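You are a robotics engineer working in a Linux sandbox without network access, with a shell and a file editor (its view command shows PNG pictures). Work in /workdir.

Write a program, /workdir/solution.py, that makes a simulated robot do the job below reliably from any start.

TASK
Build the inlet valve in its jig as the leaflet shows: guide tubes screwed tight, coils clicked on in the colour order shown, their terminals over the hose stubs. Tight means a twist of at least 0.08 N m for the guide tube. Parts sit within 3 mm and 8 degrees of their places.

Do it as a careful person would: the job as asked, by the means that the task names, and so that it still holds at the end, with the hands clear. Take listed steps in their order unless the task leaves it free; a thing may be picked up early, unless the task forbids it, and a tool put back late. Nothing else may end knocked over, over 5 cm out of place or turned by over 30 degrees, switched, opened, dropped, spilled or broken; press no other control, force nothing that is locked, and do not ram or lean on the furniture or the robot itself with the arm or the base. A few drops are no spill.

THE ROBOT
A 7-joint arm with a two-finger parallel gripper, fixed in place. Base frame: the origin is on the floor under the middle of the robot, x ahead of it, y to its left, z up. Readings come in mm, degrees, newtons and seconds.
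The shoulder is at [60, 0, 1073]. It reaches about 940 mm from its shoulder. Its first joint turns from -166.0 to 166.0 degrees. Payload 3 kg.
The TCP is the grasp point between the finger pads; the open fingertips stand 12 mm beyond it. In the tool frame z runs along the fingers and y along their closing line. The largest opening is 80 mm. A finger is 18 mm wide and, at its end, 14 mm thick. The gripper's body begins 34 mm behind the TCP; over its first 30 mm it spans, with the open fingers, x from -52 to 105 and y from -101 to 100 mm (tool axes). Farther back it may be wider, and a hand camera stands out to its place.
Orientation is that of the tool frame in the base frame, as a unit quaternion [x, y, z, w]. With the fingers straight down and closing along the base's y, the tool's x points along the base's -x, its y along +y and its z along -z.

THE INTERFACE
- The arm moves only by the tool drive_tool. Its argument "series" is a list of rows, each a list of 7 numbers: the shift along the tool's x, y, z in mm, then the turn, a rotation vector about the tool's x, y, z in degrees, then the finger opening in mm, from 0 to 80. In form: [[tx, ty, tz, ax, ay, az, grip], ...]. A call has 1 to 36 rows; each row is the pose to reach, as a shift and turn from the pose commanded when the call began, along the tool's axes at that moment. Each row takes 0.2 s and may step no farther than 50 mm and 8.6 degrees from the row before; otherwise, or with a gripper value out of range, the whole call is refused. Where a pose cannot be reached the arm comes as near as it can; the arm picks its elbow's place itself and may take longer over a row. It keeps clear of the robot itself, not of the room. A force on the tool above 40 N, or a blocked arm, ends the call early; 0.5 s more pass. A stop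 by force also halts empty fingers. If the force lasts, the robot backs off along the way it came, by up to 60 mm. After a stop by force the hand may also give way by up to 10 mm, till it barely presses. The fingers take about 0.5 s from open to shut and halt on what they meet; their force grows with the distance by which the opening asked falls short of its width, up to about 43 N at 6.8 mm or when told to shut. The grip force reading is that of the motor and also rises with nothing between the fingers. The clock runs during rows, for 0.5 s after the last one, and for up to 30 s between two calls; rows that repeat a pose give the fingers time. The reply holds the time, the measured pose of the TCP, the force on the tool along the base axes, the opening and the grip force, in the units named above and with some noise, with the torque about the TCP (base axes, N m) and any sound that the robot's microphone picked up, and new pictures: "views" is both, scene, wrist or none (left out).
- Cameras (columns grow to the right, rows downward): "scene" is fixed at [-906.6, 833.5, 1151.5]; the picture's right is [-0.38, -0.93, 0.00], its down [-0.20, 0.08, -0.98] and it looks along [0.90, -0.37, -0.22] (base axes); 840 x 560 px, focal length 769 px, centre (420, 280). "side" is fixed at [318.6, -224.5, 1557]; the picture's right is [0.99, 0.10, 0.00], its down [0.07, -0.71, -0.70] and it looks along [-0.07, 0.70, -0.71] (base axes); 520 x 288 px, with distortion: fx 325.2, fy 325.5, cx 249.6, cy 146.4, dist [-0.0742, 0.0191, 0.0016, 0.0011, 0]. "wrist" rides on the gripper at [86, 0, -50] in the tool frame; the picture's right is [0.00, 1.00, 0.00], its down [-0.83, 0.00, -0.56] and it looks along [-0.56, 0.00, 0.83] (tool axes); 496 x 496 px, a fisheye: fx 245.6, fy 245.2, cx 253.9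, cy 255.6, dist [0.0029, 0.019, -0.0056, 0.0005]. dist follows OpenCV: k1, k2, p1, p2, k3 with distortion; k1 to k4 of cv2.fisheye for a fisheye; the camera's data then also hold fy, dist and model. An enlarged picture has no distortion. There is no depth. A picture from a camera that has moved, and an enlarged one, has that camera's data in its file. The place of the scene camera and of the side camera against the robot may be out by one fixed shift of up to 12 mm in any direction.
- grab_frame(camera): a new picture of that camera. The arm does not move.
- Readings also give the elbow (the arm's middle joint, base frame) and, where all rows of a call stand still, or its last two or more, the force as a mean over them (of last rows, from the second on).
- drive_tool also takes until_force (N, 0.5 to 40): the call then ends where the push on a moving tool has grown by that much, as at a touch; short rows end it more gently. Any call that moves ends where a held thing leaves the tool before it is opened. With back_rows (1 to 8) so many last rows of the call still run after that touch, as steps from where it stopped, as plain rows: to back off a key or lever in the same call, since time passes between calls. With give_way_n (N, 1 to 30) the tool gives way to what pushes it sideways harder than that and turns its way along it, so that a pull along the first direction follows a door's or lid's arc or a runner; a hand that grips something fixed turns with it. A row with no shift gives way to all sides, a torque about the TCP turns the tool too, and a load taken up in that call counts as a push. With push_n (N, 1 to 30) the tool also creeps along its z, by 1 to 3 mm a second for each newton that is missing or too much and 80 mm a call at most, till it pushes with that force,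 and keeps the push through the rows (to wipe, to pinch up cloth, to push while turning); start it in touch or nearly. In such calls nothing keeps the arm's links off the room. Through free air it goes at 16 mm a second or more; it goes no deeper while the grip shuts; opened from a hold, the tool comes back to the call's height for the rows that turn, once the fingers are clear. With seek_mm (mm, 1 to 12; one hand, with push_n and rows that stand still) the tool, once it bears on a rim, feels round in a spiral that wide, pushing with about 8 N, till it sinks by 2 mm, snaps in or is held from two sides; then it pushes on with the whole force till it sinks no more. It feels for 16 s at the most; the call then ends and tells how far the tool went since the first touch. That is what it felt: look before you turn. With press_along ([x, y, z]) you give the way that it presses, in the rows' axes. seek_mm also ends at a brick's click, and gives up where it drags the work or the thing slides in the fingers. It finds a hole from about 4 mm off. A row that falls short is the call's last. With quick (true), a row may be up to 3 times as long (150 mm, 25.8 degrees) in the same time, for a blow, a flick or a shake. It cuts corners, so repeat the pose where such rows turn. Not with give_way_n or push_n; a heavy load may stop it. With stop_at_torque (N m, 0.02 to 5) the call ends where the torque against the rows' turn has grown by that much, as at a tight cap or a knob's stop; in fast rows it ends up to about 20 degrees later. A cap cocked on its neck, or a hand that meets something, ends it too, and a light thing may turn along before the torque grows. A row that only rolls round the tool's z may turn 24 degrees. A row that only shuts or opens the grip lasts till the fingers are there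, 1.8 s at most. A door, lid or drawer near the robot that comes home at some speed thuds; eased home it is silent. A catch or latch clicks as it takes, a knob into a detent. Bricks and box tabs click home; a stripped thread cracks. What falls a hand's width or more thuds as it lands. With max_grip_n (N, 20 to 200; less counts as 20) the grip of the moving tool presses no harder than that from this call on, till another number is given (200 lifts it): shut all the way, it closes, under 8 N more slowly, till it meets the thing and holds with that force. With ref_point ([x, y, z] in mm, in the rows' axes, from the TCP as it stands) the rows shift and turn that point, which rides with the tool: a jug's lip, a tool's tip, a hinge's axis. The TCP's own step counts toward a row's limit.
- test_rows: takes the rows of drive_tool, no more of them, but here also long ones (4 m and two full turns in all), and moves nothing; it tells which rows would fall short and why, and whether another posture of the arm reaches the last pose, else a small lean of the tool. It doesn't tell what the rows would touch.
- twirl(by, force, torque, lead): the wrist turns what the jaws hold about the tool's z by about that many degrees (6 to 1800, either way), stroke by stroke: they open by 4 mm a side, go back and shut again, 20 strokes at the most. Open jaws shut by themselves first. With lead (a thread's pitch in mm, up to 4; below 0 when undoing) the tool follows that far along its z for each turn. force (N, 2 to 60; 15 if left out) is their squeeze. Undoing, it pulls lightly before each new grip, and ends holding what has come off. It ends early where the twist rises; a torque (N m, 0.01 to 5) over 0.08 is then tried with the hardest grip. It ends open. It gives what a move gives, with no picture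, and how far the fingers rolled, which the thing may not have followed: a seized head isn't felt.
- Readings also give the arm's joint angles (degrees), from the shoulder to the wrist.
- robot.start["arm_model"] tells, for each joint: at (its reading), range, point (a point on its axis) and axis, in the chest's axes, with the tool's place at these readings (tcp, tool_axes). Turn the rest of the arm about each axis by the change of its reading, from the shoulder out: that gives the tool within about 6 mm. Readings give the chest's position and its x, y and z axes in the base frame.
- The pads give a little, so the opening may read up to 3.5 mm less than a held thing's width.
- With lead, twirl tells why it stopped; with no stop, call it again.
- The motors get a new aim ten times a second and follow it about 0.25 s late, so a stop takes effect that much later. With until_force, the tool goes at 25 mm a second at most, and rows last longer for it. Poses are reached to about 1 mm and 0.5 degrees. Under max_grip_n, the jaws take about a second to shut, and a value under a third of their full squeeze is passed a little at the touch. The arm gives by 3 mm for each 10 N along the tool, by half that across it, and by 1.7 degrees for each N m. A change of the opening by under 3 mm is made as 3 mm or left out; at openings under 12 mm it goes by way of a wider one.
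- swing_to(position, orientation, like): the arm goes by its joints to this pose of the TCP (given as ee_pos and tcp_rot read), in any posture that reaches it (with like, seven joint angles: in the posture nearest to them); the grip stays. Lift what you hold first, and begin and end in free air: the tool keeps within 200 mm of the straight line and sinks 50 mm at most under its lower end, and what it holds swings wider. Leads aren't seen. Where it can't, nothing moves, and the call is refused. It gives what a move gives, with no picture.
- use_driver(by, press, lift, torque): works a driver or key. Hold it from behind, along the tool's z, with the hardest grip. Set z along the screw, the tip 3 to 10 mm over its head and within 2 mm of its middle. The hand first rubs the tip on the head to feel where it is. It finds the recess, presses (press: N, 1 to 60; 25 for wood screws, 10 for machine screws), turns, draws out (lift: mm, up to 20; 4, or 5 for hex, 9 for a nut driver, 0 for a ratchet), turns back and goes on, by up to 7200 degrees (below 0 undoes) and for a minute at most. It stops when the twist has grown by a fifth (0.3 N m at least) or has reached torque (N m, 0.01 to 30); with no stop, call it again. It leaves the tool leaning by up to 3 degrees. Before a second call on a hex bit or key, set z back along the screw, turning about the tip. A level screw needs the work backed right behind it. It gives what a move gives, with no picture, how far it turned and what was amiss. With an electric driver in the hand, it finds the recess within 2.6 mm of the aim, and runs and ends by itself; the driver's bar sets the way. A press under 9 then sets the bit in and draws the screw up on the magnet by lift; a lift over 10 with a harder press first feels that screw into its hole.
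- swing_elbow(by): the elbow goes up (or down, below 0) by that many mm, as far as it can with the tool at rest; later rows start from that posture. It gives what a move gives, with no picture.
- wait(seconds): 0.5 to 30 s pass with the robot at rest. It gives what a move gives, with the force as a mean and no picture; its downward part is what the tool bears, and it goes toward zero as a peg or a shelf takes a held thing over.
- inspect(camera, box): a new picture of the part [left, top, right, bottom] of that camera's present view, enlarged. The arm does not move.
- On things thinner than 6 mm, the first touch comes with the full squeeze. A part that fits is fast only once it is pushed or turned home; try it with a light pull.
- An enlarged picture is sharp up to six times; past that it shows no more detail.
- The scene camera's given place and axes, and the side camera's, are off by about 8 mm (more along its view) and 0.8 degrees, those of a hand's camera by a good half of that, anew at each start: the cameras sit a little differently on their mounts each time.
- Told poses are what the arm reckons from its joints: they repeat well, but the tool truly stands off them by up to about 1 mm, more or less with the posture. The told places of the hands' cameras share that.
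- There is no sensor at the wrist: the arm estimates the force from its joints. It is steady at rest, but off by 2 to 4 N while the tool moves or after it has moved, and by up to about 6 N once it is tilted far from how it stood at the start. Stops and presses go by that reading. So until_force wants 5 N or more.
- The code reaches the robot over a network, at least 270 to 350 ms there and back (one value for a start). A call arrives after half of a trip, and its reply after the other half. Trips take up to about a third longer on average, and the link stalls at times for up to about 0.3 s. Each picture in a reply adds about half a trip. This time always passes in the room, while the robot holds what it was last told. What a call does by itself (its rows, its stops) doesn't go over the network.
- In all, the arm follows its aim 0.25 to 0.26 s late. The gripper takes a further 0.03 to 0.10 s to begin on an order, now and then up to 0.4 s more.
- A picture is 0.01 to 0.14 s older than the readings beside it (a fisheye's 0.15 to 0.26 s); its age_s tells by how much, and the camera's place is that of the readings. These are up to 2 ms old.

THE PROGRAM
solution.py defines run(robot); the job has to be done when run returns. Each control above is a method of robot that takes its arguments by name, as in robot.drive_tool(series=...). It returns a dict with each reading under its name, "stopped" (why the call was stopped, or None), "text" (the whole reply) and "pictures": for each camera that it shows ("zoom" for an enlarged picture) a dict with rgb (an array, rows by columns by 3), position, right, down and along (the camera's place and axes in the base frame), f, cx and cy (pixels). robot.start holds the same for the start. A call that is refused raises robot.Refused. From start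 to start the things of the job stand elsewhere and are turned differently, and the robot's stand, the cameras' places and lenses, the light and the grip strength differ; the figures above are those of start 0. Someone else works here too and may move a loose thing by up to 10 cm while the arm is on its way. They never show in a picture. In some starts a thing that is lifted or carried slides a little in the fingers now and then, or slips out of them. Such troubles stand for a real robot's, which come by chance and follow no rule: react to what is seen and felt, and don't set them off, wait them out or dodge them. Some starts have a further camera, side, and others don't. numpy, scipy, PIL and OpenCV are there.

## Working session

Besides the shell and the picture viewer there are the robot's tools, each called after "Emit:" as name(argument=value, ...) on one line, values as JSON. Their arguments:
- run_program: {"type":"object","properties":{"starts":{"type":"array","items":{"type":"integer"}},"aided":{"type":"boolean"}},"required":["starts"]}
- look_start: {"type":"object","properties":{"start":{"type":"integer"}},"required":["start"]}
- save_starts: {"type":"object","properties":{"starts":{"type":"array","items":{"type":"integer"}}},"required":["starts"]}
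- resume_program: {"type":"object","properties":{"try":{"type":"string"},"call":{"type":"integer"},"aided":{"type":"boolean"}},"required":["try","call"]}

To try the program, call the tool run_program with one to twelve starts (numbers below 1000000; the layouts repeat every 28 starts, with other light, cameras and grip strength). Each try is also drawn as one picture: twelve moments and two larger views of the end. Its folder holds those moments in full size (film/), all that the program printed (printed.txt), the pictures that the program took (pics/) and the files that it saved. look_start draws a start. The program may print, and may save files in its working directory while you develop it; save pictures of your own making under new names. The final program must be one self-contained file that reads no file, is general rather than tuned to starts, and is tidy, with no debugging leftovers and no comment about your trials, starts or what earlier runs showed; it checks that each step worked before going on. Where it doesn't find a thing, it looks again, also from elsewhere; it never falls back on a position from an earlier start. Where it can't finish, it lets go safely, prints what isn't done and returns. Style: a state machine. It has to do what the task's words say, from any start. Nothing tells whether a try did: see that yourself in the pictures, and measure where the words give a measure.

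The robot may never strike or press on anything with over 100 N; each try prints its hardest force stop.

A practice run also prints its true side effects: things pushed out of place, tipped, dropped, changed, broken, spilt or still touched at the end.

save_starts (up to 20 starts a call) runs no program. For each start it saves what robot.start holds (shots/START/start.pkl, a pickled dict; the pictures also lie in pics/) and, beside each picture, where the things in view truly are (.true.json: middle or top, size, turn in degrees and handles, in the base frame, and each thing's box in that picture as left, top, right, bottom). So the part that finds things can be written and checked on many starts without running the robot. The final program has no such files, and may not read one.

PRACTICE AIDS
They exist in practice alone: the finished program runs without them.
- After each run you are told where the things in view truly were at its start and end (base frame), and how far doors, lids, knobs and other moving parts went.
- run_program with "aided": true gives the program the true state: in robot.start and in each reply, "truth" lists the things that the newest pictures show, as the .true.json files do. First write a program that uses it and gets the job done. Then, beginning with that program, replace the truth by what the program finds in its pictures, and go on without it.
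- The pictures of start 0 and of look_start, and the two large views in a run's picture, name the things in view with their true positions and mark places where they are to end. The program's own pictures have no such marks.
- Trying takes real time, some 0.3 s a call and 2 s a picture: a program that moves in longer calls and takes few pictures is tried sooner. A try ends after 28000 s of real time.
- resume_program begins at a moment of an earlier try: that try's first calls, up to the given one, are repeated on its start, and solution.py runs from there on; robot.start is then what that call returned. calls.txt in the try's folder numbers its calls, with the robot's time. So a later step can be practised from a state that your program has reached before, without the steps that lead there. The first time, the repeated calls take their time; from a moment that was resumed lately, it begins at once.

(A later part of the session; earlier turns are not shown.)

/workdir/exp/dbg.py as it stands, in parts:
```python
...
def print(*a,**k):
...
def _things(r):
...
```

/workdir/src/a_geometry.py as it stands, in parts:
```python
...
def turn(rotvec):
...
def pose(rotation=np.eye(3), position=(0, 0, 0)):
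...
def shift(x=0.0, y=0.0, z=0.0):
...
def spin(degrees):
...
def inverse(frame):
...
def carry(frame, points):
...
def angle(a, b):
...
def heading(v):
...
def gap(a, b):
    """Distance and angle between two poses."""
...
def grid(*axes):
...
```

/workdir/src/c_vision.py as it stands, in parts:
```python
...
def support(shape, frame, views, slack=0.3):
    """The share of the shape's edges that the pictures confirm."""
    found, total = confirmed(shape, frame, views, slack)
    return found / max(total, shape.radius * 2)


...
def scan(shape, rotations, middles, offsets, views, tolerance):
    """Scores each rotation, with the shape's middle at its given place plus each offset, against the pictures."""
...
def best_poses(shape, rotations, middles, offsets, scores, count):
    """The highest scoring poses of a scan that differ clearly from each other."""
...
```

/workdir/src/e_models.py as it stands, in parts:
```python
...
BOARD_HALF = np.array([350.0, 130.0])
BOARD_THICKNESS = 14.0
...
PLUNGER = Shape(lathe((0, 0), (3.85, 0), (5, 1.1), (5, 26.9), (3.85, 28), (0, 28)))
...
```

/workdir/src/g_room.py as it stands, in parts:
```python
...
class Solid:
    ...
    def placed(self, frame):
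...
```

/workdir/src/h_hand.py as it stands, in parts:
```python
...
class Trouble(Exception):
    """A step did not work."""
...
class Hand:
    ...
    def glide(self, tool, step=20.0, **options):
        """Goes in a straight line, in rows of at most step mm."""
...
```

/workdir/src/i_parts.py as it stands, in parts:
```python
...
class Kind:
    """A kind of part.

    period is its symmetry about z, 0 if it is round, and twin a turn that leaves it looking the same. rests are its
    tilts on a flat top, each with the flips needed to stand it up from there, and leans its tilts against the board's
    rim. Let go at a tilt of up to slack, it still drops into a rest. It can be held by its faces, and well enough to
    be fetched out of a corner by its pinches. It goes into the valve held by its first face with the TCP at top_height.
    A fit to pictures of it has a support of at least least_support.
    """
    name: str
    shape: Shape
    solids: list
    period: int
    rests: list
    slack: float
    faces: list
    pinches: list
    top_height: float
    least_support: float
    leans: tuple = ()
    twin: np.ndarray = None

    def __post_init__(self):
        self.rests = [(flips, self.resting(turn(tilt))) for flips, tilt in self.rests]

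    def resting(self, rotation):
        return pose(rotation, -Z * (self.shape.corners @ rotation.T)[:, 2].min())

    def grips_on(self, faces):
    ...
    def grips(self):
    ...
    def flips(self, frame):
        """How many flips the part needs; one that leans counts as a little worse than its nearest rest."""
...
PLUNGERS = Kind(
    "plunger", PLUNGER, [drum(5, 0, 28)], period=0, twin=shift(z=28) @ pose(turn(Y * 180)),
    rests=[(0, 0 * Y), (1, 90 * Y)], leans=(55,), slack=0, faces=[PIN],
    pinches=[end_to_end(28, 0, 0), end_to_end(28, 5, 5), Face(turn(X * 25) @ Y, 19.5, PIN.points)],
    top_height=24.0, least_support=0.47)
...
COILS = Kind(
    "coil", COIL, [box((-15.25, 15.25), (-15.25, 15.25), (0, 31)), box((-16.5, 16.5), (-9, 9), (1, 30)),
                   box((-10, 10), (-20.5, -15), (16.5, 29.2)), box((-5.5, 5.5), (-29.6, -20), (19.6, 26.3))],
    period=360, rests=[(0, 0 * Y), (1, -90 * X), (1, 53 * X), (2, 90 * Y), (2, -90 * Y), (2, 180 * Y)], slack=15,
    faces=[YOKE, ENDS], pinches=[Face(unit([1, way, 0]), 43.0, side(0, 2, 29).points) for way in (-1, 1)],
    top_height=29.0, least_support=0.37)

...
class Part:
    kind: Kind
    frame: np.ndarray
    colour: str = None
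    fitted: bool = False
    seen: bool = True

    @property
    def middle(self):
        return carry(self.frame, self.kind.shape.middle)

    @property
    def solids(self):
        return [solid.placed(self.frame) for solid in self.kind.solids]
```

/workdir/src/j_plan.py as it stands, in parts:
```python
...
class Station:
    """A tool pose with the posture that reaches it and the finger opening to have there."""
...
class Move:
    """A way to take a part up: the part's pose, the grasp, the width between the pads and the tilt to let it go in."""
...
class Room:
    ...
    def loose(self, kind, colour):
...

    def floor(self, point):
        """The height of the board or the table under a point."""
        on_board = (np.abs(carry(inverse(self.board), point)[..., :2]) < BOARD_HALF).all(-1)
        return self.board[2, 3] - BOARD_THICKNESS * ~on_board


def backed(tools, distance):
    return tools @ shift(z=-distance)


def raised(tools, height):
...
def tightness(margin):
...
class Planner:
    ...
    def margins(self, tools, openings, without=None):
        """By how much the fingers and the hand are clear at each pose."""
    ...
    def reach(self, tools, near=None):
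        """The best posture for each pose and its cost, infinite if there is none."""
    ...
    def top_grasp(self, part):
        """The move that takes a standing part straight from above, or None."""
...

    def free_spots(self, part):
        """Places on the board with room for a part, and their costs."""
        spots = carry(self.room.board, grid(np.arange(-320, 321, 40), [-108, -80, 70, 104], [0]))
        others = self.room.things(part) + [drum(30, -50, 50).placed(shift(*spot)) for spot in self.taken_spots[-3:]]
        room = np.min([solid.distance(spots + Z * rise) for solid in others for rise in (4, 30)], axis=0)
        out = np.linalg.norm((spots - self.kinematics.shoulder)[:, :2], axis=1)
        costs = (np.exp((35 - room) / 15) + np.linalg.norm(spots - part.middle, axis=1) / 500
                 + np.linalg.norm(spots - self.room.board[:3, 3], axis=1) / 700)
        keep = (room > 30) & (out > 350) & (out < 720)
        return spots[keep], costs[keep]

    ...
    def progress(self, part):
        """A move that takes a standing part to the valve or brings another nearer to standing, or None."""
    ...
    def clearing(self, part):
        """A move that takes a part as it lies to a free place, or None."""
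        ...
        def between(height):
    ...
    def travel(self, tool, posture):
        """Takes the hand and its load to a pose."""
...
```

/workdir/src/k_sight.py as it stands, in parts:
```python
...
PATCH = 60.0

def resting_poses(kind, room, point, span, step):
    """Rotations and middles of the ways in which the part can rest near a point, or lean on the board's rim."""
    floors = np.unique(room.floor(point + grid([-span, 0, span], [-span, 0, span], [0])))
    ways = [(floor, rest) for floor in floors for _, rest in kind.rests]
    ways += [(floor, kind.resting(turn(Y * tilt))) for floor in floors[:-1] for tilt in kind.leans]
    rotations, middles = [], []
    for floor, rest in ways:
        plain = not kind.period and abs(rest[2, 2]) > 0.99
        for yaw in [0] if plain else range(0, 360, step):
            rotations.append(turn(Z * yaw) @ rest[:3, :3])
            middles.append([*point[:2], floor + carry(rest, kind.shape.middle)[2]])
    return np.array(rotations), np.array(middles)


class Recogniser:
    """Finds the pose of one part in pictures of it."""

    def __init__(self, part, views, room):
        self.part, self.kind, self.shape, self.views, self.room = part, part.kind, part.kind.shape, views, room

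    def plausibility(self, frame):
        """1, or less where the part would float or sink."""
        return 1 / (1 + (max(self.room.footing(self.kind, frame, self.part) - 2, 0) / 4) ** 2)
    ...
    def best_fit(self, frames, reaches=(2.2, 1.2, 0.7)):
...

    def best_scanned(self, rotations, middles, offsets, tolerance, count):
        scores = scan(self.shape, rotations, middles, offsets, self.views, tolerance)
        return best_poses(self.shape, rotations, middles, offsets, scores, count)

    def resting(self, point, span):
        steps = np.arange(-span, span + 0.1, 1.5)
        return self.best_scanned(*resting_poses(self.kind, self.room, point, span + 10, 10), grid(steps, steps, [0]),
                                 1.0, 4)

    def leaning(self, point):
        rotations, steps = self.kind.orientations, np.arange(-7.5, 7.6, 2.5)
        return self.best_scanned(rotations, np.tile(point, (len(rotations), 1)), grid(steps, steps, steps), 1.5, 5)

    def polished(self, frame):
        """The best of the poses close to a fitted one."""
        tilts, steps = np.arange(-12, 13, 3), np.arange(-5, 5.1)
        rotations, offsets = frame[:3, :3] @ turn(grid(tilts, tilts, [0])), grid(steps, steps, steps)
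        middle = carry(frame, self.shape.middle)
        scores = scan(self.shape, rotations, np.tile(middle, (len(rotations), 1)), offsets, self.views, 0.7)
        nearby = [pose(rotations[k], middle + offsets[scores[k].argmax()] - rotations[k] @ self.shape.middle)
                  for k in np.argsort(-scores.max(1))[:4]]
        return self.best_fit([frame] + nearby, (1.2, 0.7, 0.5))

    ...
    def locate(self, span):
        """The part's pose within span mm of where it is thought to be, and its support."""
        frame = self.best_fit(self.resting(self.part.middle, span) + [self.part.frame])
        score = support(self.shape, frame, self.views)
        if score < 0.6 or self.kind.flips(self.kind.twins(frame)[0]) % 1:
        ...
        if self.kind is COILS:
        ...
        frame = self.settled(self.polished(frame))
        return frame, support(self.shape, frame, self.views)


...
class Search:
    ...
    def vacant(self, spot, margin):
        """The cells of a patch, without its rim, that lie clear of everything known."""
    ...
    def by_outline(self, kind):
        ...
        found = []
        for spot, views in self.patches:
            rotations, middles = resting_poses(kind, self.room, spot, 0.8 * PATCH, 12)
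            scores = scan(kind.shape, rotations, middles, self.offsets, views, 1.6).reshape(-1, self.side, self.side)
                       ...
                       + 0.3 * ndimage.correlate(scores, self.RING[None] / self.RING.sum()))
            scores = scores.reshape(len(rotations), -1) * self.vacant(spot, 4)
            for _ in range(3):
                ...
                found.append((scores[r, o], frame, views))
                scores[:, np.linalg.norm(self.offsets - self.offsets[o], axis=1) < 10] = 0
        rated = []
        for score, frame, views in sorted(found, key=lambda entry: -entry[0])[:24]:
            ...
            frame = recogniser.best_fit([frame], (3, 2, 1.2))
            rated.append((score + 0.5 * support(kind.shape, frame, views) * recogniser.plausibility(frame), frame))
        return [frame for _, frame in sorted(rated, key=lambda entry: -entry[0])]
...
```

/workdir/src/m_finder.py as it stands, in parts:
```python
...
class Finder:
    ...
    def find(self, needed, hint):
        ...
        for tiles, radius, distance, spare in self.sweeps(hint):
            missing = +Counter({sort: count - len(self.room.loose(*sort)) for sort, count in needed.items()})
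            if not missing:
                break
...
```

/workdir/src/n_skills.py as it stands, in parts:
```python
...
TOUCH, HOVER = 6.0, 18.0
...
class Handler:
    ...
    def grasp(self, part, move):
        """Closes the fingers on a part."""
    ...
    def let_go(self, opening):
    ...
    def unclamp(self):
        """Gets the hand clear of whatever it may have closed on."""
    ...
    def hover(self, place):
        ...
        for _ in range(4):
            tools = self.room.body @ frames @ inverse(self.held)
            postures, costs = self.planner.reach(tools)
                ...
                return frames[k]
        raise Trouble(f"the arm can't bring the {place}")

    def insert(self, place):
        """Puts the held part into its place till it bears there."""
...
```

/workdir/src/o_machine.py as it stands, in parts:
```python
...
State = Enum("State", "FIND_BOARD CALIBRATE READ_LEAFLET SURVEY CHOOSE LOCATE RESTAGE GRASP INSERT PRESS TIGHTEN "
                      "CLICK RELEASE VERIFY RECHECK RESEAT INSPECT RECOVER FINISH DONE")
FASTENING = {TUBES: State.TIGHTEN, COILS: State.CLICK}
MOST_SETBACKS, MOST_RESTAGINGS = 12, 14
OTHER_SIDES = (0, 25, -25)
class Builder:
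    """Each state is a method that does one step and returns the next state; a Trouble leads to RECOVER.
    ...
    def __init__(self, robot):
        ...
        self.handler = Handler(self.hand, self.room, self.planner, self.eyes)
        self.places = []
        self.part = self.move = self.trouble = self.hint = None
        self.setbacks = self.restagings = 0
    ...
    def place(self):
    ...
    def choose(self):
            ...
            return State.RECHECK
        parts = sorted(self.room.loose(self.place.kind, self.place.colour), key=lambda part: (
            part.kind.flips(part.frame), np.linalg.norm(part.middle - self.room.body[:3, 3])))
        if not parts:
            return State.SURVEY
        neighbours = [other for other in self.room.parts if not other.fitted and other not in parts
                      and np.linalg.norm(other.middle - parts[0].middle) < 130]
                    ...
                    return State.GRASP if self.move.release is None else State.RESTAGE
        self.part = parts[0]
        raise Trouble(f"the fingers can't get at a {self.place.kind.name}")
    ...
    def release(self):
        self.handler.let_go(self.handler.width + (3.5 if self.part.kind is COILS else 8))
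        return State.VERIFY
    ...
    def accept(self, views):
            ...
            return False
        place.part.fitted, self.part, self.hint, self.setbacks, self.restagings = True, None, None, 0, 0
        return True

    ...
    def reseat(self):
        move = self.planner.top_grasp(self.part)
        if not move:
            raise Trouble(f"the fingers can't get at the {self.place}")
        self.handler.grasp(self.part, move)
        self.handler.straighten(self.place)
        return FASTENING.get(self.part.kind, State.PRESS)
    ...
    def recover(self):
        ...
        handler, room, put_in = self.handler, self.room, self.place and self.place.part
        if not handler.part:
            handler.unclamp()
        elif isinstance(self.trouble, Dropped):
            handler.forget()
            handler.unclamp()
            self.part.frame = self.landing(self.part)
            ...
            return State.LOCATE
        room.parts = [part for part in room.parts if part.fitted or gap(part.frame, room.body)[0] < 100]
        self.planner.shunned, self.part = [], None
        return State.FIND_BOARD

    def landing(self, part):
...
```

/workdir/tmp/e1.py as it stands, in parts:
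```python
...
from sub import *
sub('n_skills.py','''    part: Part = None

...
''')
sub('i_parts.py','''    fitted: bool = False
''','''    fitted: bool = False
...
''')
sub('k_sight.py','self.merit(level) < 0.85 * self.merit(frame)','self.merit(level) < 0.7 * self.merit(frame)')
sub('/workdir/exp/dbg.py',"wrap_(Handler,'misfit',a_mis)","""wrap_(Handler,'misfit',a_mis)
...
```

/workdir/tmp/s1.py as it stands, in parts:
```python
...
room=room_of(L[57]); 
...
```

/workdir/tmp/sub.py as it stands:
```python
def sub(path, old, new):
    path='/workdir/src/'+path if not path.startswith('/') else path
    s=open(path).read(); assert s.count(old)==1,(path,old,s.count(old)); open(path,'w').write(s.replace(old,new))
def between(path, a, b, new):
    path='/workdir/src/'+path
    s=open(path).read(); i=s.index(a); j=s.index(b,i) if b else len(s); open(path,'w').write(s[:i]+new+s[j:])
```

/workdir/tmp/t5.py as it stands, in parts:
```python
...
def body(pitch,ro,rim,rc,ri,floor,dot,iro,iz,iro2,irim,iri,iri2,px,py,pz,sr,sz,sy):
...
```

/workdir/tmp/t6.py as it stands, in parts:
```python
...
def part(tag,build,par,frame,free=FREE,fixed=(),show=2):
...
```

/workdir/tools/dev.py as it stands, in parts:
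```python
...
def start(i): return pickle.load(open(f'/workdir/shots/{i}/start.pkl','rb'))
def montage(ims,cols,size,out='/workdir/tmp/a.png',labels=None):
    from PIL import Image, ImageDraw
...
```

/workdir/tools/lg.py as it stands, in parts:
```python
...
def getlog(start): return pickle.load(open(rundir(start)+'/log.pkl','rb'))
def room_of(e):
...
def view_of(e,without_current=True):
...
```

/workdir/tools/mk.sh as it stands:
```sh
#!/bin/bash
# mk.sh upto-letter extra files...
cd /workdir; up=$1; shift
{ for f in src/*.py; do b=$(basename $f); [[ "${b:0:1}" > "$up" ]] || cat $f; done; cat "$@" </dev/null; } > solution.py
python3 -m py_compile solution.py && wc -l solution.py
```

```bash
cd /workdir && export OMP_NUM_THREADS=1 OPENBLAS_NUM_THREADS=1 && cat > tmp/ed.py <<'E'
import sys; sys.path.insert(0,'/workdir/tmp')
from sub import *
between('k_sight.py','def resting_poses','class Recogniser','''def resting_poses(kind, room, point, offsets, step):
    """Rotations and middles of the ways to rest near a point or lean on the board's rim, and where each can be."""
    beyond = room.beyond_rim(point + offsets)
    ways = [(0, rest, beyond < 0) for _, rest in kind.rests]
    ways += [(BOARD_THICKNESS, rest, beyond > 1) for _, rest in kind.rests]
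    ways += [(BOARD_THICKNESS, kind.resting(turn(Y * tilt)), np.abs(beyond - 6) < 16) for tilt in kind.leans]
    poses = []
    for depth, rest, possible in ways:
        middle = [*point[:2], room.board[2, 3] - depth + carry(rest, kind.shape.middle)[2]]
        yaws = [0] if not kind.period and abs(rest[2, 2]) > 0.99 else range(0, 360, step)
        poses += [(turn(Z * yaw) @ rest[:3, :3], middle, possible) for yaw in yaws if possible.any()]
    return map(np.array, zip(*poses))


''')
between('k_sight.py','    def best_scanned','    def polished','''    def resting(self, point, span):
        steps = np.arange(-span, span + 0.1, 1.5)
        offsets = grid(steps, steps, [0])
        rotations, middles, possible = resting_poses(self.kind, self.room, point, offsets, 10)
        scores = scan(self.shape, rotations, middles, offsets, self.views, 1.0) * possible
        return best_poses(self.shape, rotations, middles, offsets, scores, 4)

    def leaning(self, point):
        rotations, steps = self.kind.orientations, np.arange(-7.5, 7.6, 2.5)
        middles, offsets = np.tile(point, (len(rotations), 1)), grid(steps, steps, steps)
        scores = scan(self.shape, rotations, middles, offsets, self.views, 1.5)
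        return best_poses(self.shape, rotations, middles, offsets, scores, 5)

''')
sub('k_sight.py','''        return frame, support(self.shape, frame, self.views)
''','''        return frame, support(self.shape, frame, self.views) * self.plausibility(frame)
''')
sub('k_sight.py','rotations, middles = resting_poses(kind, self.room, spot, 0.8 * PATCH, 12)','rotations, middles, possible = resting_poses(kind, self.room, spot, self.offsets, 12)')
sub('k_sight.py','scores.reshape(len(rotations), -1) * self.vacant(spot, 4)','scores.reshape(len(rotations), -1) * possible * self.vacant(spot, 4)')
sub('c_vision.py','max(total, shape.radius * 2)','max(total, 2.5 * shape.radius * len(views))')
between('j_plan.py','    def floor(self, point)','def backed','''    def beyond_rim(self, point):
        """How far a point is outside the board's outline; below 0 over the board."""
        return (np.abs(carry(inverse(self.board), point)[..., :2]) - BOARD_HALF).max(-1)

    def floor(self, point):
        """The height of the board or the table under a point."""
        return self.board[2, 3] - BOARD_THICKNESS * (self.beyond_rim(point) > 0)


''')
sub('j_plan.py','''    def free_spots(self, part):''','''    def at_valve(self, tools, opening, without=None):
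        """The best of some poses at the valve, where the fingers have little room: its index and its station."""
        postures, costs = self.reach(tools)
        costs += tightness(self.margins(tools, opening, without) + 2)
        k = costs.argmin()
        if np.isinf(costs[k]):
            raise Trouble("the hand can't get at the valve")
        return k, Station(tools[k], postures[k], opening)

    def free_spots(self, part):''')
between('n_skills.py','''            tools = self.room.body @ frames @ inverse(self.held)''','''        raise Trouble(f"the arm can't bring''','''            k, station = self.planner.at_valve(self.room.body @ frames @ inverse(self.held), self.width + 3)
            with suppress(NoWay):
                self.planner.travel(raised(station.tool, place.entry + HOVER), station.posture)
                return frames[k]
''')
between('o_machine.py','''        move = self.planner.top_grasp(self.part)
        if not move''','''        self.handler.straighten''','''        part, grips = self.part, self.part.kind.top_grips
        _, station = self.planner.at_valve(part.frame @ grips.tools, grips.widths[0] + part.kind.spare, part)
        self.handler.grasp(part, Move(part.frame, station, grips.widths[0]))
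''')
sub('o_machine.py','self.handler.width + (3.5 if self.part.kind is COILS else 8)','self.handler.width + self.part.kind.spare')
sub('i_parts.py','''    leans: tuple = ()
''','''    spare: float = 8.0
    leans: tuple = ()
''')
sub('i_parts.py','top_height=29.0, least_support=0.37)','top_height=29.0, least_support=0.37, spare=3.0)')
sub('i_parts.py','''It goes into the valve held by its first face with the TCP at top_height.
    A fit to pictures of it has a support of at least least_support.''','''It goes into the valve held by its first face with the TCP at top_height,
    and there the fingers open by spare. A fit to pictures of it has a support of at least least_support.''')
sub('i_parts.py','''    seen: bool = True
''','''    seen: bool = True
    failures: int = 0
''')
sub('i_parts.py','''    @property
    def solids(self):
        return [solid.placed(self.frame) for solid in self.kind.solids]
''','''    @property
    def solids(self):
        return [solid.placed(self.frame) for solid in self.kind.solids]

    @property
    def doubtful(self):
        """Whether so many tries at it have failed that it may be something else."""
        return self.failures >= 3
''')
sub('m_finder.py','''            missing = +Counter({sort: count - len(self.room.loose(*sort)) for sort, count in needed.items()})
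''','''            missing = needed - Counter((part.kind, part.colour) for part in self.room.parts
                                       if not part.fitted and not part.doubtful)
''')
sub('o_machine.py','''        parts = sorted(self.room.loose(self.place.kind, self.place.colour), key=lambda part: (
            part.kind.flips(part.frame), np.linalg.norm(part.middle - self.room.body[:3, 3])))
''','''        parts = sorted(self.room.loose(self.place.kind, self.place.colour), key=lambda part: (
            part.failures, part.kind.flips(part.frame), np.linalg.norm(part.middle - self.room.body[:3, 3])))
''')
between('o_machine.py','''        neighbours = [other for''','''        self.part = parts[0]''','''        near = sorted(self.room.parts, key=lambda other: np.linalg.norm(other.middle - parts[0].middle))
        movable = [other for other in near if not other.fitted and other not in self.moved_aside
                   and (other in parts or np.linalg.norm(other.middle - parts[0].middle) < 130)]
        for self.part in parts:
            self.move = self.planner.progress(self.part)
            if self.move:
                return State.GRASP if self.move.release is None else State.RESTAGE
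        for self.part in movable:
            self.move = self.planner.clearing(self.part)
            if self.move:
                self.moved_aside.append(self.part)
                return State.RESTAGE
''')
sub('o_machine.py','''        self.places = []
''','''        self.places, self.moved_aside = [], []
''')
sub('o_machine.py','''        place.part.fitted, self.part, self.hint, self.setbacks, self.restagings = True, None, None, 0, 0
''','''        place.part.fitted, self.moved_aside = True, []
        self.part = self.hint = None
        self.setbacks = self.restagings = 0
''')
sub('o_machine.py','''        if not handler.part:
            handler.unclamp()
''','''        if not handler.part:
            handler.unclamp()
            if self.part:
                self.part.failures += 1
''')
sub('o_machine.py','''        room.parts = [part for part in room.parts if part.fitted or gap(part.frame, room.body)[0] < 100]
        self.planner.shunned, self.part = [], None
''','''        room.parts = [part for part in room.parts
                      if part.fitted or part.doubtful or gap(part.frame, room.body)[0] < 100]
        self.planner.shunned, self.moved_aside, self.part, self.restagings = [], [], None, 0
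''')
sub('o_machine.py','MOST_SETBACKS, MOST_RESTAGINGS = 12, 14','MOST_SETBACKS, MOST_RESTAGINGS = 12, 10')
E
python3 tmp/ed.py && python3 tmp/s1.py | head -8 && cat > tmp/s2.py <<'E'
import sys; sys.path.insert(0,'/workdir/tools')
from lg import *
# replay all locate calls in given logs
for st in map(int,sys.argv[1:]):
    L=getlog(st); groups=[]
    for i,e in enumerate(L):
        if e['tag'].endswith('locate'):
            if groups and groups[-1][-1]==i-1 and np.linalg.norm(L[i-1]['point']-e['point'])<6 and len(groups[-1])<3: groups[-1].append(i)
            else: groups.append([i])
    print(st,groups)
E
python3 - <<'E'
import sys; sys.path.insert(0,'/workdir/tools')
from lg import *
L=getlog(60)
for ids in ([59,60,61],[64,65,66],[67,68,69],[70,71,72],[57,58],[62,63]):
    vs=[view_of(L[i]) for i in ids]; room=room_of(L[ids[0]]); P=L[ids[0]]['point']
    f,s=Recogniser(Part(PLUNGERS,shift(*(P-14*Z))),vs,room).locate(8); print(ids,round(s,2),carry(inverse(room.board),carry(f,PLUNGER.middle)),[round(support(PLUNGER,f,[v]),2) for v in vs])
E
```

```text
[15, 16, 17, 18, 19, 20, 21, 22, 23, 24, 25, 26, 27, 28, 29, 30, 31, 32, 33, 34]
[-332.  -39.   15.] 1
[ 353. -116.   -8.] 90
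[ -23. -144.   -8.] 101
[-299. -119.    6.] 94
[-271. -119.    6.] 94
[-318. -120.    5.] 90
[353. 115. -11.] 89
[59, 60, 61] 0.18 [ 353.2  -112.58   -9.02] [np.float64(0.38), np.float64(0.1), np.float64(0.07)]
[64, 65, 66] 0.24 [-295.43 -117.97    0.01] [np.float64(0.39), np.float64(0.38), np.float64(0.41)]
[67, 68, 69] 0.42 [-270.48 -119.19    1.9 ] [np.float64(0.39), np.float64(0.6), np.float64(0.36)]
[70, 71, 72] 0.18 [363.26 116.09  -9.02] [np.float64(0.3), np.float64(0.1), np.float64(0.15)]
[57, 58] 0.64 [-332.09  -38.9    14.  ] [np.float64(0.64), np.float64(0.63)]
[62, 63] 0.62 [ -24.76 -144.44   -9.02] [np.float64(0.69), np.float64(0.55)]
```

```bash
cd /workdir && export OMP_NUM_THREADS=1 OPENBLAS_NUM_THREADS=1 && cat >> tmp/s1.py <<'E'
self=s; kind=PLUNGERS
for P in ([-67.9,110.3,14],[-332,-39,14],[-24,-144,-9],[-299,-119,6],[353,-116,-8]):
  P=carry(room.board,P)
  spot,views=min(s.patches,key=lambda p:np.linalg.norm((p[0]-P)[:2]))
  rotations, middles, possible = resting_poses(kind, self.room, spot, self.offsets, 12)
  raw = scan(kind.shape, rotations, middles, self.offsets, views, 1.6).reshape(-1, self.side, self.side)
  scores=raw-(0.4 * ndimage.maximum_filter(raw, footprint=self.RING[None]) + 0.3 * ndimage.correlate(raw, self.RING[None] / self.RING.sum()))
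  scores = scores.reshape(len(rotations), -1) * possible * self.vacant(spot, 4); raw=raw.reshape(len(rotations),-1)
  near=np.linalg.norm((spot+self.offsets-P)[:,:2],axis=1)<8
  sc=(scores*near)
  for r in np.argsort(-sc.max(1))[:3]:
    o=sc[r].argmax(); frame = pose(rotations[r], middles[r] + self.offsets[o] - rotations[r] @ kind.shape.middle)
    rec = Recogniser(Part(kind, frame), views, self.room); f=rec.best_fit([frame], (3, 2, 1.2))
    print(r,round(angle(rotations[r][:,2],Z)),carry(Bi,middles[r]+self.offsets[o]).round(0),round(raw[r,o],2),round(sc[r,o],3),'fit',carry(Bi,carry(f,PLUNGER.middle)).round(0),round(angle(f[:3,2],Z)),[round(float(support(PLUNGER,f,[v])),2) for v in views],round(rec.plausibility(f),2))
  print('standing',(raw[0]*near).max(),sc[0].max())
E
python3 tmp/s1.py | tail -48
```

```text
[-332.  -39.   15.] 1
[ 353. -116.   -8.] 90
[ -23. -144.   -8.] 101
[-299. -119.    6.] 94
[-271. -119.    6.] 94
[-318. -120.    5.] 90
[353. 115. -11.] 89
[-269. -119.    5.] 95
[ 293. -126.   15.] 21
[307. -96.  15.] 4
[ 336. -125.    6.] 79
[ 315. -106.    5.] 88
[-64. 111.   4.] 94
[ 95. -74.   6.] 100
[353.  21. -10.] 90
[ -14. -144.   -2.] 59
[-64. 110.   3.] 97
[271. 130.  -2.] 56
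[  37. -150.    1.] 4
[307. 123.   3.] 78
[159.  23.  13.] 2
[75. 57.  6.] 95
[ 88. -73.   4.] 97
[-251. -121.   -3.] 53
2.094015251816995 0.7485350993131277
1.6109586319918052 0.4822766098225831
1.6259889837378148 0.3769906263854643
1.3750237179607798 0.6115823348715802
12 90 [-64. 111.   5.] 0.6 0.289 fit [-64. 111.   4.] 94 [0.46, 0.28, 0.19, 0.43] 0.99
27 90 [-64. 111.   5.] 0.6 0.284 fit [-64. 111.   4.] 86 [0.46, 0.29, 0.18, 0.43] 1.0
0 0 [-69. 111.  14.] 0.6 0.237 fit [-68. 110.  15.] 2 [0.76, 0.49, 0.39, 0.6] 1.0
standing 0.7493328 0.23705482
0 0 [-331.  -39.   14.] 0.71 0.447 fit [-332.  -39.   15.] 1 [0.72, 0.63, 0.62, 0.47] 1.0
13 90 [-331.  -39.    5.] 0.47 0.195 fit [-333.  -40.    4.] 94 [0.2, 0.2, 0.3, 0.5] 0.99
28 90 [-331.  -39.    5.] 0.47 0.192 fit [-333.  -39.    4.] 87 [0.17, 0.17, 0.31, 0.47] 1.0
standing 0.7061683 0.44668734
52 90 [ -24. -144.   -9.] 0.64 0.344 fit [ -23. -144.   -8.] 101 [0.44, 0.37, 0.38, 0.42] 1.0
36 90 [ -24. -146.   -9.] 0.65 0.343 fit [ -24. -145.   -8.] 94 [0.42, 0.29, 0.25, 0.45] 1.0
37 90 [ -24. -144.   -9.] 0.64 0.338 fit [ -23. -144.   -8.] 78 [0.45, 0.37, 0.38, 0.42] 1.0
standing 0.23760894 0.0
27 90 [-299. -119.    5.] 0.76 0.323 fit [-299. -119.    6.] 94 [0.39, 0.48, 0.48, 0.35] 1.0
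12 90 [-299. -119.    5.] 0.75 0.321 fit [-299. -119.    6.] 86 [0.39, 0.48, 0.5, 0.35] 1.0
13 90 [-299. -119.    5.] 0.7 0.28 fit [-298. -119.    4.] 83 [0.45, 0.42, 0.4, 0.38] 0.96
standing 0.43172657 0.15890548
36 90 [ 354. -116.   -9.] 0.67 0.365 fit [ 353. -116.   -8.] 90 [0.56, 0.55] 1.0
51 90 [ 354. -116.   -9.] 0.66 0.363 fit [ 353. -116.   -8.] 91 [0.56, 0.46] 1.0
35 90 [ 354. -116.   -9.] 0.66 0.358 fit [ 353. -116.   -8.] 89 [0.56, 0.46] 1.0
standing 0.36985293 0.10608217
```

```bash
cd /workdir && export OMP_NUM_THREADS=1 OPENBLAS_NUM_THREADS=1 && cat > tmp/ed.py <<'E'
import sys; sys.path.insert(0,'/workdir/tmp')
from sub import *
sub('k_sight.py','''                scores[:, np.linalg.norm(self.offsets - self.offsets[o], axis=1) < 10] = 0
''','''                alike = np.abs(rotations[:, 2, 2] - rotations[r, 2, 2]) < 0.5
                scores[np.ix_(alike, np.linalg.norm(self.offsets - self.offsets[o], axis=1) < 10)] = 0
''')
sub('k_sight.py','[:24]:','[:32]:')
sub('k_sight.py','score + 0.5 * support','score + 0.8 * support')
E
python3 tmp/ed.py; python3 tmp/s1.py | head -12
cat > exp/e12.py <<'E'

def info(b,tag): print('  >>',tag,(inverse(b.room.body)@b.hand.tool)[:3,3],round(heading((inverse(b.room.body)@b.hand.tool)[:3,0]),1),b.hand.reply['ft_force'],b.hand.reply['torque'],b.hand.reply['opening'],b.hand.stopped)
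def truth(b):
    r=b.hand.robot.grab_frame(camera='wrist')
    print('     truth',[(t['name'],t.get('yaw')) for t in _things(r) if 'coil' in t['name'] or 'body' in t['name'] or 'strainer' in t['name']])
_fin=Builder.inspect
def fin(self):
    h=self.handler; hand=self.hand
    for k in (-2,0):
        part=self.places[k].part; grips=part.kind.top_grips
        _, station = self.planner.at_valve(part.frame @ grips.tools, grips.widths[0] + part.kind.spare, part)
        truth(self); h.grasp(part,Move(part.frame, station, grips.widths[0])); T=hand.aim; info(self,'grasped')
        hand.glide(T@spin(9 if k else -20),stop_at_torque=0.4); info(self,'turned'); truth(self)
        h.let_go(h.width+part.kind.spare); truth(self)
    return _fin(self)
_run2=run
def run(robot):
    if int(abs(robot.start['ee_pos'][0])*10)%4==0: Builder.inspect=fin; print('TWIST TEST'); EVENTS.append('twist test')
    _run2(robot)
E
tools/mk.sh z exp/dbg.py exp/e12.py
```

```text
[15, 16, 17, 18, 19, 20, 21, 22, 23, 24, 25, 26, 27, 28, 29, 30, 31, 32, 33, 34]
[-332.  -39.   15.] 1
[ 353. -116.   -8.] 90
[-68. 110.  15.] 2
[ -23. -144.   -8.] 101
[-299. -119.    6.] 94
[353. 115. -11.] 89
[-318. -120.    5.] 90
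[-271. -119.    6.] 94
[-269. -119.    5.] 95
[ 293. -126.   15.] 21
[307. -96.  15.] 4
2493 solution.py
```

Emit:
run_program(starts=[61,62,63,64,67,68,69,70,71,72,74,75], aided=true)

```text
start 61: the program ran to its end; ended at 2220 s after 960 calls; force stops 0; side effects: none; picture: runs/025_start61/film.png
truly, at the start (base frame, mm): diaphragm middle [463.0, 99.0, 764.0], turned 48.0 degrees; plunger middle [440.0, 191.0, 768.0], turned -32.0 degrees; diaphragm middle [604.0, 225.0, 764.0], turned -176.0 degrees; plunger middle [475.0, 359.0, 768.0], turned 8.0 degrees; diaphragm middle [671.0, 230.0, 764.0], turned -19.0 degrees; plunger middle [617.0, 406.0, 768.0], turned -161.0 degrees; inlet strainer middle [511.0, 560.0, 753.0], turned 93.0 degrees; guide tube middle [666.0, 306.0, 767.0], turned -120.0 degrees; red coil middle [586.0, -76.0, 769.0], turned -95.0 degrees; guide tube middle [617.0, -231.0, 753.0], turned 141.0 degrees; blue coil middle [527.0, -175.0, 762.0], turned 173.0 degrees; guide tube middle [633.0, 106.0, 767.0], turned 70.0 degrees; green coil middle [372.0, 93.0, 756.0], turned -96.0 degrees; inlet valve body middle [541.0, 200.0, 778.0], turned -90.0 degrees; inlet valve board middle [550.0, 200.0, 751.0], turned -90.0 degrees
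truly, at the end (base frame, mm): diaphragm middle [550.0, 125.0, 786.0], turned 34.0 degrees; plunger middle [551.0, 225.0, 802.0], turned -19.0 degrees; diaphragm middle [551.0, 225.0, 786.0], turned -150.0 degrees; plunger middle [551.0, 176.0, 802.0], turned -7.0 degrees; diaphragm middle [551.0, 175.0, 786.0], turned -35.0 degrees; plunger middle [550.0, 126.0, 802.0], turned -153.0 degrees; inlet strainer middle [550.0, 276.0, 801.0], turned 90.0 degrees; guide tube middle [550.0, 125.0, 808.0], turned 133.0 degrees; red coil middle [543.0, 225.0, 816.0], turned -89.0 degrees; guide tube middle [550.0, 175.0, 808.0], turned 47.0 degrees; blue coil middle [543.0, 175.0, 816.0], turned -90.0 degrees; guide tube middle [550.0, 225.0, 808.0], turned 148.0 degrees; green coil middle [543.0, 125.0, 816.0], turned -89.0 degrees; inlet valve body middle [541.0, 200.0, 778.0], turned -90.0 degrees; inlet valve board middle [550.0, 200.0, 751.0], turned -90.0 degrees; inlet valve leaflet middle [836.0, 251.0, 873.0], turned -95.0 degrees
truly, parts that move: orange gun brake knob turns from 0 (shut) to 180 (open) degrees: 0 at the start, 0 to 0 on the way, 0 at the end; orange gun hub turns from 0 (shut) to 360 (open) degrees: -0 at the start, -0 to -0 on the way, -0 at the end
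real 1839 pics 218 feels 0 not done 0 [] ['twist test', "GRASP: the diaphragm isn't where it was"] 2

start 62: the program did not end by itself; ended at 254 s after 148 calls; force stops 0; side effects: none; picture: runs/025_start62/film.png
truly, at the start (base frame, mm): diaphragm middle [551.0, 443.0, 764.0], turned -118.0 degrees; plunger middle [477.0, 522.0, 768.0], turned 142.0 degrees; diaphragm middle [490.0, 395.0, 764.0], turned 136.0 degrees; plunger middle [485.0, 557.0, 768.0], turned 92.0 degrees; diaphragm middle [509.0, 628.0, 764.0], turned -40.0 degrees; plunger middle [558.0, 669.0, 754.0], turned 90.0 degrees; inlet strainer middle [546.0, 560.0, 767.0], turned -42.0 degrees; guide tube middle [520.0, 238.0, 767.0], turned 34.0 degrees; red coil middle [670.0, 50.0, 769.0], turned 18.0 degrees; guide tube middle [676.0, 208.0, 767.0], turned 178.0 degrees; blue coil middle [488.0, -28.0, 769.0], turned 1.0 degrees; guide tube middle [510.0, 83.0, 767.0], turned 66.0 degrees; green coil middle [707.0, 127.0, 769.0], turned 126.0 degrees; inlet valve body middle [591.0, 300.0, 778.0], turned -90.0 degrees; inlet valve board middle [600.0, 300.0, 751.0], turned -90.0 degrees
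truly, at the end (base frame, mm): diaphragm middle [551.0, 443.0, 764.0], turned -118.0 degrees; plunger middle [477.0, 522.0, 768.0], turned 142.0 degrees; diaphragm middle [490.0, 395.0, 764.0], turned 136.0 degrees; plunger middle [485.0, 557.0, 768.0], turned 92.0 degrees; diaphragm middle [509.0, 628.0, 764.0], turned -40.0 degrees; plunger middle [558.0, 669.0, 754.0], turned 90.0 degrees; inlet strainer middle [546.0, 560.0, 767.0], turned -42.0 degrees; guide tube middle [520.0, 238.0, 767.0], turned 34.0 degrees; red coil middle [670.0, 50.0, 769.0], turned 18.0 degrees; guide tube middle [676.0, 208.0, 767.0], turned 178.0 degrees; blue coil middle [488.0, -28.0, 769.0], turned 1.0 degrees; guide tube middle [510.0, 83.0, 767.0], turned 66.0 degrees; green coil middle [707.0, 127.0, 769.0], turned 126.0 degrees; inlet valve body middle [591.0, 300.0, 778.0], turned -90.0 degrees; inlet valve board middle [600.0, 300.0, 751.0], turned -90.0 degrees; inlet valve leaflet middle [903.0, 272.0, 873.0], turned -74.0 degrees
truly, parts that move: orange gun brake knob turns from 0 (shut) to 180 (open) degrees: 0 at the start, 0 to 0 on the way, 0 at the end; orange gun hub turns from 0 (shut) to 360 (open) degrees: -0 at the start, -0 to -0 on the way, -0 at the end

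start 63: the program ran to its end; ended at 2287 s after 1006 calls; force stops 0; side effects: none; picture: runs/025_start63/film.png
truly, at the start (base frame, mm): diaphragm middle [85.0, 599.0, 764.0], turned -105.0 degrees; plunger middle [32.0, 747.0, 768.0], turned 59.0 degrees; diaphragm middle [397.0, 560.0, 764.0], turned -48.0 degrees; plunger middle [334.0, 626.0, 768.0], turned 7.0 degrees; diaphragm middle [317.0, 682.0, 764.0], turned 58.0 degrees; plunger middle [128.0, 559.0, 768.0], turned -48.0 degrees; inlet strainer middle [260.0, 676.0, 767.0], turned -107.0 degrees; guide tube middle [271.0, 375.0, 761.0], turned -117.0 degrees; red coil middle [405.0, 347.0, 769.0], turned 91.0 degrees; guide tube middle [608.0, 383.0, 759.0], turned -47.0 degrees; blue coil middle [370.0, 241.0, 756.0], turned -50.0 degrees; guide tube middle [562.0, 478.0, 761.0], turned 52.0 degrees; green coil middle [458.0, 524.0, 769.0], turned 148.0 degrees
truly, at the end (base frame, mm): diaphragm middle [301.0, 548.0, 786.0], turned -143.0 degrees; diaphragm middle [336.0, 513.0, 786.0], turned -79.0 degrees; plunger middle [266.0, 584.0, 802.0], turned 10.0 degrees; diaphragm middle [266.0, 584.0, 786.0], turned 51.0 degrees; inlet strainer middle [230.0, 619.0, 801.0], turned -25.0 degrees; guide tube middle [265.0, 583.0, 808.0], turned -155.0 degrees; red coil middle [260.0, 578.0, 816.0], turned -45.0 degrees; guide tube middle [336.0, 513.0, 808.0], turned -25.0 degrees; blue coil middle [295.0, 543.0, 816.0], turned -44.0 degrees; guide tube middle [301.0, 548.0, 808.0], turned -141.0 degrees; green coil middle [331.0, 507.0, 816.0], turned -45.0 degrees; inlet valve body middle [277.0, 559.0, 778.0], turned -45.0 degrees; inlet valve board middle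 [283.0, 566.0, 751.0], turned -45.0 degrees; inlet valve leaflet middle [431.0, 825.0, 873.0], turned -39.0 degrees
truly, parts that move: orange gun brake knob turns from 0 (shut) to 180 (open) degrees: 0 at the start, 0 to 0 on the way, 0 at the end; orange gun tape guide turns from 0 (shut) to 38 (open) degrees: -0.2 at the start, -0.2 to -0.2 on the way, -0.2 at the end
real 1951 pics 225 feels 2 not done 0 [] ['twist test', 'INSERT: the part slipped out of the fingers', 'slid', 'INSERT: the part slipped out of the fingers', 'slid'] 5

start 64: the program ran to its end; ended at 2065 s after 874 calls; force stops 2, the hardest at 40 N; side effects: none; picture: runs/025_start64/film.png
truly, at the start (base frame, mm): diaphragm middle [448.0, 526.0, 750.0], turned -56.0 degrees; plunger middle [516.0, 370.0, 768.0], turned 58.0 degrees; diaphragm middle [581.0, 514.0, 750.0], turned 28.0 degrees; plunger middle [389.0, 390.0, 768.0], turned 77.0 degrees; diaphragm middle [579.0, 301.0, 764.0], turned -89.0 degrees; plunger middle [557.0, 241.0, 768.0], turned 107.0 degrees; inlet strainer middle [323.0, 187.0, 767.0], turned 46.0 degrees; guide tube middle [545.0, -142.0, 767.0], turned 86.0 degrees; red coil middle [341.0, -137.0, 769.0], turned 13.0 degrees; guide tube middle [439.0, -67.0, 767.0], turned -31.0 degrees; blue coil middle [563.0, -196.0, 769.0], turned -102.0 degrees; guide tube middle [553.0, 152.0, 767.0], turned -2.0 degrees; green coil middle [352.0, 45.0, 769.0], turned -39.0 degrees; inlet valve body middle [441.0, 150.0, 778.0], turned -90.0 degrees; inlet valve board middle [450.0, 150.0, 751.0], turned -90.0 degrees
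truly, at the end (base frame, mm): diaphragm middle [450.0, 75.0, 786.0], turned -165.0 degrees; diaphragm middle [451.0, 125.0, 786.0], turned -30.0 degrees; diaphragm middle [450.0, 175.0, 786.0], turned -118.0 degrees; inlet strainer middle [450.0, 225.0, 801.0], turned 90.0 degrees; guide tube middle [450.0, 125.0, 808.0], turned 121.0 degrees; red coil middle [443.0, 175.0, 816.0], turned -90.0 degrees; guide tube middle [450.0, 175.0, 808.0], turned -5.0 degrees; blue coil middle [442.0, 125.0, 816.0], turned -90.0 degrees; guide tube middle [450.0, 75.0, 808.0], turned 122.0 degrees; green coil middle [442.0, 75.0, 816.0], turned -90.0 degrees; inlet valve body middle [441.0, 150.0, 778.0], turned -90.0 degrees; inlet valve board middle [450.0, 150.0, 751.0], turned -90.0 degrees; inlet valve leaflet middle [722.0, 189.0, 873.0], turned -93.0 degrees
truly, parts that move: orange gun brake knob turns from 0 (shut) to 180 (open) degrees: 0 at the start, 0 to 0 on the way, 0 at the end; first clear tape length turns from 0 (shut) to 140 (open) degrees: -0 at the start, -0 to -0 on the way, -0 at the end; orange gun hub turns from 0 (shut) to 360 (open) degrees: -0 at the start, -0 to -0 on the way, -0 at the end
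real 1846 pics 200 feels 1 not done 0 [] ["GRASP: the fingers didn't close on the guide tube as they should"] 1

start 67: the simulator could not run this start; take another

start 68: the simulator could not run this start; take another

start 69: the simulator could not run this start; take another

start 70: the simulator could not run this start; take another

start 71: the program did not end by itself; ended at 214 s after 130 calls; force stops 0; side effects: none; picture: runs/025_start71/film.png
truly, at the start (base frame, mm): diaphragm middle [591.0, 133.0, 764.0], turned -16.0 degrees; plunger middle [449.0, 545.0, 768.0], turned 37.0 degrees; diaphragm middle [382.0, 379.0, 764.0], turned 154.0 degrees; plunger middle [376.0, 549.0, 768.0], turned -173.0 degrees; diaphragm middle [590.0, 394.0, 764.0], turned 152.0 degrees; plunger middle [593.0, 433.0, 768.0], turned -130.0 degrees; inlet strainer middle [393.0, 513.0, 767.0], turned 95.0 degrees; guide tube middle [671.0, -72.0, 753.0], turned 111.0 degrees; red coil middle [531.0, 19.0, 769.0], turned -79.0 degrees; guide tube middle [520.0, -80.0, 767.0], turned 10.0 degrees; blue coil middle [411.0, -57.0, 769.0], turned -113.0 degrees; guide tube middle [608.0, 278.0, 767.0], turned -49.0 degrees; green coil middle [327.0, 261.0, 756.0], turned -69.0 degrees; inlet valve body middle [491.0, 250.0, 778.0], turned -90.0 degrees; inlet valve board middle [500.0, 250.0, 751.0], turned -90.0 degrees
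truly, at the end (base frame, mm): diaphragm middle [591.0, 133.0, 764.0], turned -16.0 degrees; plunger middle [449.0, 545.0, 768.0], turned 37.0 degrees; diaphragm middle [382.0, 379.0, 764.0], turned 154.0 degrees; plunger middle [376.0, 549.0, 768.0], turned -173.0 degrees; diaphragm middle [590.0, 394.0, 764.0], turned 152.0 degrees; plunger middle [593.0, 433.0, 768.0], turned -130.0 degrees; inlet strainer middle [393.0, 513.0, 767.0], turned 95.0 degrees; guide tube middle [671.0, -72.0, 753.0], turned 111.0 degrees; red coil middle [531.0, 19.0, 769.0], turned -79.0 degrees; guide tube middle [520.0, -80.0, 767.0], turned 10.0 degrees; blue coil middle [411.0, -57.0, 769.0], turned -113.0 degrees; guide tube middle [608.0, 278.0, 767.0], turned -49.0 degrees; green coil middle [327.0, 261.0, 756.0], turned -69.0 degrees; inlet valve body middle [491.0, 250.0, 778.0], turned -90.0 degrees; inlet valve board middle [500.0, 250.0, 751.0], turned -90.0 degrees; inlet valve leaflet middle [788.0, 339.0, 873.0], turned -94.0 degrees
truly, parts that move: orange gun brake knob turns from 0 (shut) to 180 (open) degrees: 0 at the start, 0 to 0 on the way, 0 at the end; orange gun hub turns from 0 (shut) to 360 (open) degrees: -0 at the start, -0 to -0 on the way, -0 at the end

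start 72: the simulator could not run this start; take another

start 74: the program ran to its end; ended at 2058 s after 889 calls; force stops 0; side effects: none; picture: runs/025_start74/film.png
truly, at the start (base frame, mm): diaphragm middle [614.0, 236.0, 764.0], turned 140.0 degrees; plunger middle [467.0, 642.0, 768.0], turned -40.0 degrees; diaphragm middle [397.0, 577.0, 764.0], turned -40.0 degrees; plunger middle [644.0, 330.0, 745.0], turned 85.0 degrees; diaphragm middle [377.0, 391.0, 764.0], turned -54.0 degrees; plunger middle [361.0, 457.0, 754.0], turned 176.0 degrees; inlet strainer middle [528.0, 583.0, 767.0], turned -106.0 degrees; guide tube middle [357.0, 234.0, 761.0], turned -171.0 degrees; red coil middle [424.0, -20.0, 769.0], turned -115.0 degrees; guide tube middle [570.0, 317.0, 767.0], turned -90.0 degrees; blue coil middle [380.0, 81.0, 769.0], turned 28.0 degrees; guide tube middle [566.0, 117.0, 767.0], turned -50.0 degrees; green coil middle [508.0, -5.0, 769.0], turned 88.0 degrees; inlet valve body middle [491.0, 300.0, 778.0], turned -90.0 degrees; inlet valve board middle [500.0, 300.0, 751.0], turned -90.0 degrees; inlet valve leaflet middle [758.0, 184.0, 873.0], turned -91.0 degrees
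truly, at the end (base frame, mm): diaphragm middle [500.0, 325.0, 786.0], turned 156.0 degrees; plunger middle [500.0, 325.0, 802.0], turned -40.0 degrees; diaphragm middle [500.0, 225.0, 786.0], turned -44.0 degrees; plunger middle [500.0, 225.0, 802.0], turned -158.0 degrees; diaphragm middle [500.0, 275.0, 786.0], turned -83.0 degrees; plunger middle [500.0, 275.0, 802.0], turned 145.0 degrees; inlet strainer middle [500.0, 375.0, 801.0], turned -90.0 degrees; guide tube middle [500.0, 275.0, 808.0], turned 122.0 degrees; red coil middle [492.0, 325.0, 816.0], turned -90.0 degrees; guide tube middle [500.0, 225.0, 808.0], turned 112.0 degrees; blue coil middle [492.0, 275.0, 816.0], turned -90.0 degrees; guide tube middle [500.0, 325.0, 808.0], turned 128.0 degrees; green coil middle [492.0, 225.0, 816.0], turned -90.0 degrees; inlet valve body middle [491.0, 300.0, 778.0], turned -90.0 degrees; inlet valve board middle [500.0, 300.0, 751.0], turned -90.0 degrees; inlet valve leaflet middle [758.0, 184.0, 873.0], turned -91.0 degrees
truly, parts that move: orange gun brake knob turns from 0 (shut) to 180 (open) degrees: 0 at the start, 0 to 0 on the way, 0 at the end
real 1792 pics 202 feels 3 not done 0 [] ['slid', 'slid'] 2

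start 75: the program ran to its end; ended at 1916 s after 770 calls; force stops 0; side effects: none; picture: runs/025_start75/film.png
truly, at the start (base frame, mm): diaphragm middle [503.0, -138.0, 764.0], turned 24.0 degrees; plunger middle [585.0, 9.0, 754.0], turned -140.0 degrees; diaphragm middle [630.0, -42.0, 764.0], turned 149.0 degrees; plunger middle [677.0, -163.0, 768.0], turned -136.0 degrees; diaphragm middle [782.0, -171.0, 764.0], turned -98.0 degrees; plunger middle [865.0, -64.0, 768.0], turned -34.0 degrees; inlet strainer middle [856.0, 83.0, 753.0], turned -15.0 degrees; guide tube middle [604.0, -263.0, 767.0], turned -13.0 degrees; red coil middle [669.0, -235.0, 769.0], turned 96.0 degrees; guide tube middle [428.0, -372.0, 767.0], turned -38.0 degrees; blue coil middle [403.0, -431.0, 769.0], turned 130.0 degrees; guide tube middle [450.0, -179.0, 767.0], turned 143.0 degrees; green coil middle [349.0, -321.0, 769.0], turned -148.0 degrees; inlet valve body middle [595.0, -171.0, 778.0], turned -135.0 degrees
truly, at the end (base frame, mm): diaphragm middle [619.0, -160.0, 786.0], turned 45.0 degrees; plunger middle [584.0, -195.0, 802.0], turned -175.0 degrees; diaphragm middle [584.0, -195.0, 786.0], turned 119.0 degrees; diaphragm middle [548.0, -230.0, 786.0], turned -54.0 degrees; inlet strainer middle [654.0, -124.0, 801.0], turned -135.0 degrees; guide tube middle [619.0, -159.0, 808.0], turned 126.0 degrees; red coil middle [613.0, -154.0, 816.0], turned -135.0 degrees; guide tube middle [548.0, -230.0, 808.0], turned 99.0 degrees; blue coil middle [578.0, -190.0, 816.0], turned -135.0 degrees; guide tube middle [583.0, -195.0, 808.0], turned 117.0 degrees; green coil middle [543.0, -225.0, 816.0], turned -135.0 degrees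; inlet valve body middle [595.0, -171.0, 778.0], turned -135.0 degrees; inlet valve board middle [601.0, -177.0, 751.0], turned -135.0 degrees; inlet valve leaflet middle [868.0, -298.0, 873.0], turned -138.0 degrees
truly, parts that move: orange gun brake knob turns from 0 (shut) to 180 (open) degrees: 0 at the start, 0 to 0 on the way, 0 at the end
real 1700 pics 181 feels 0 not done 0 [] [] 0
```

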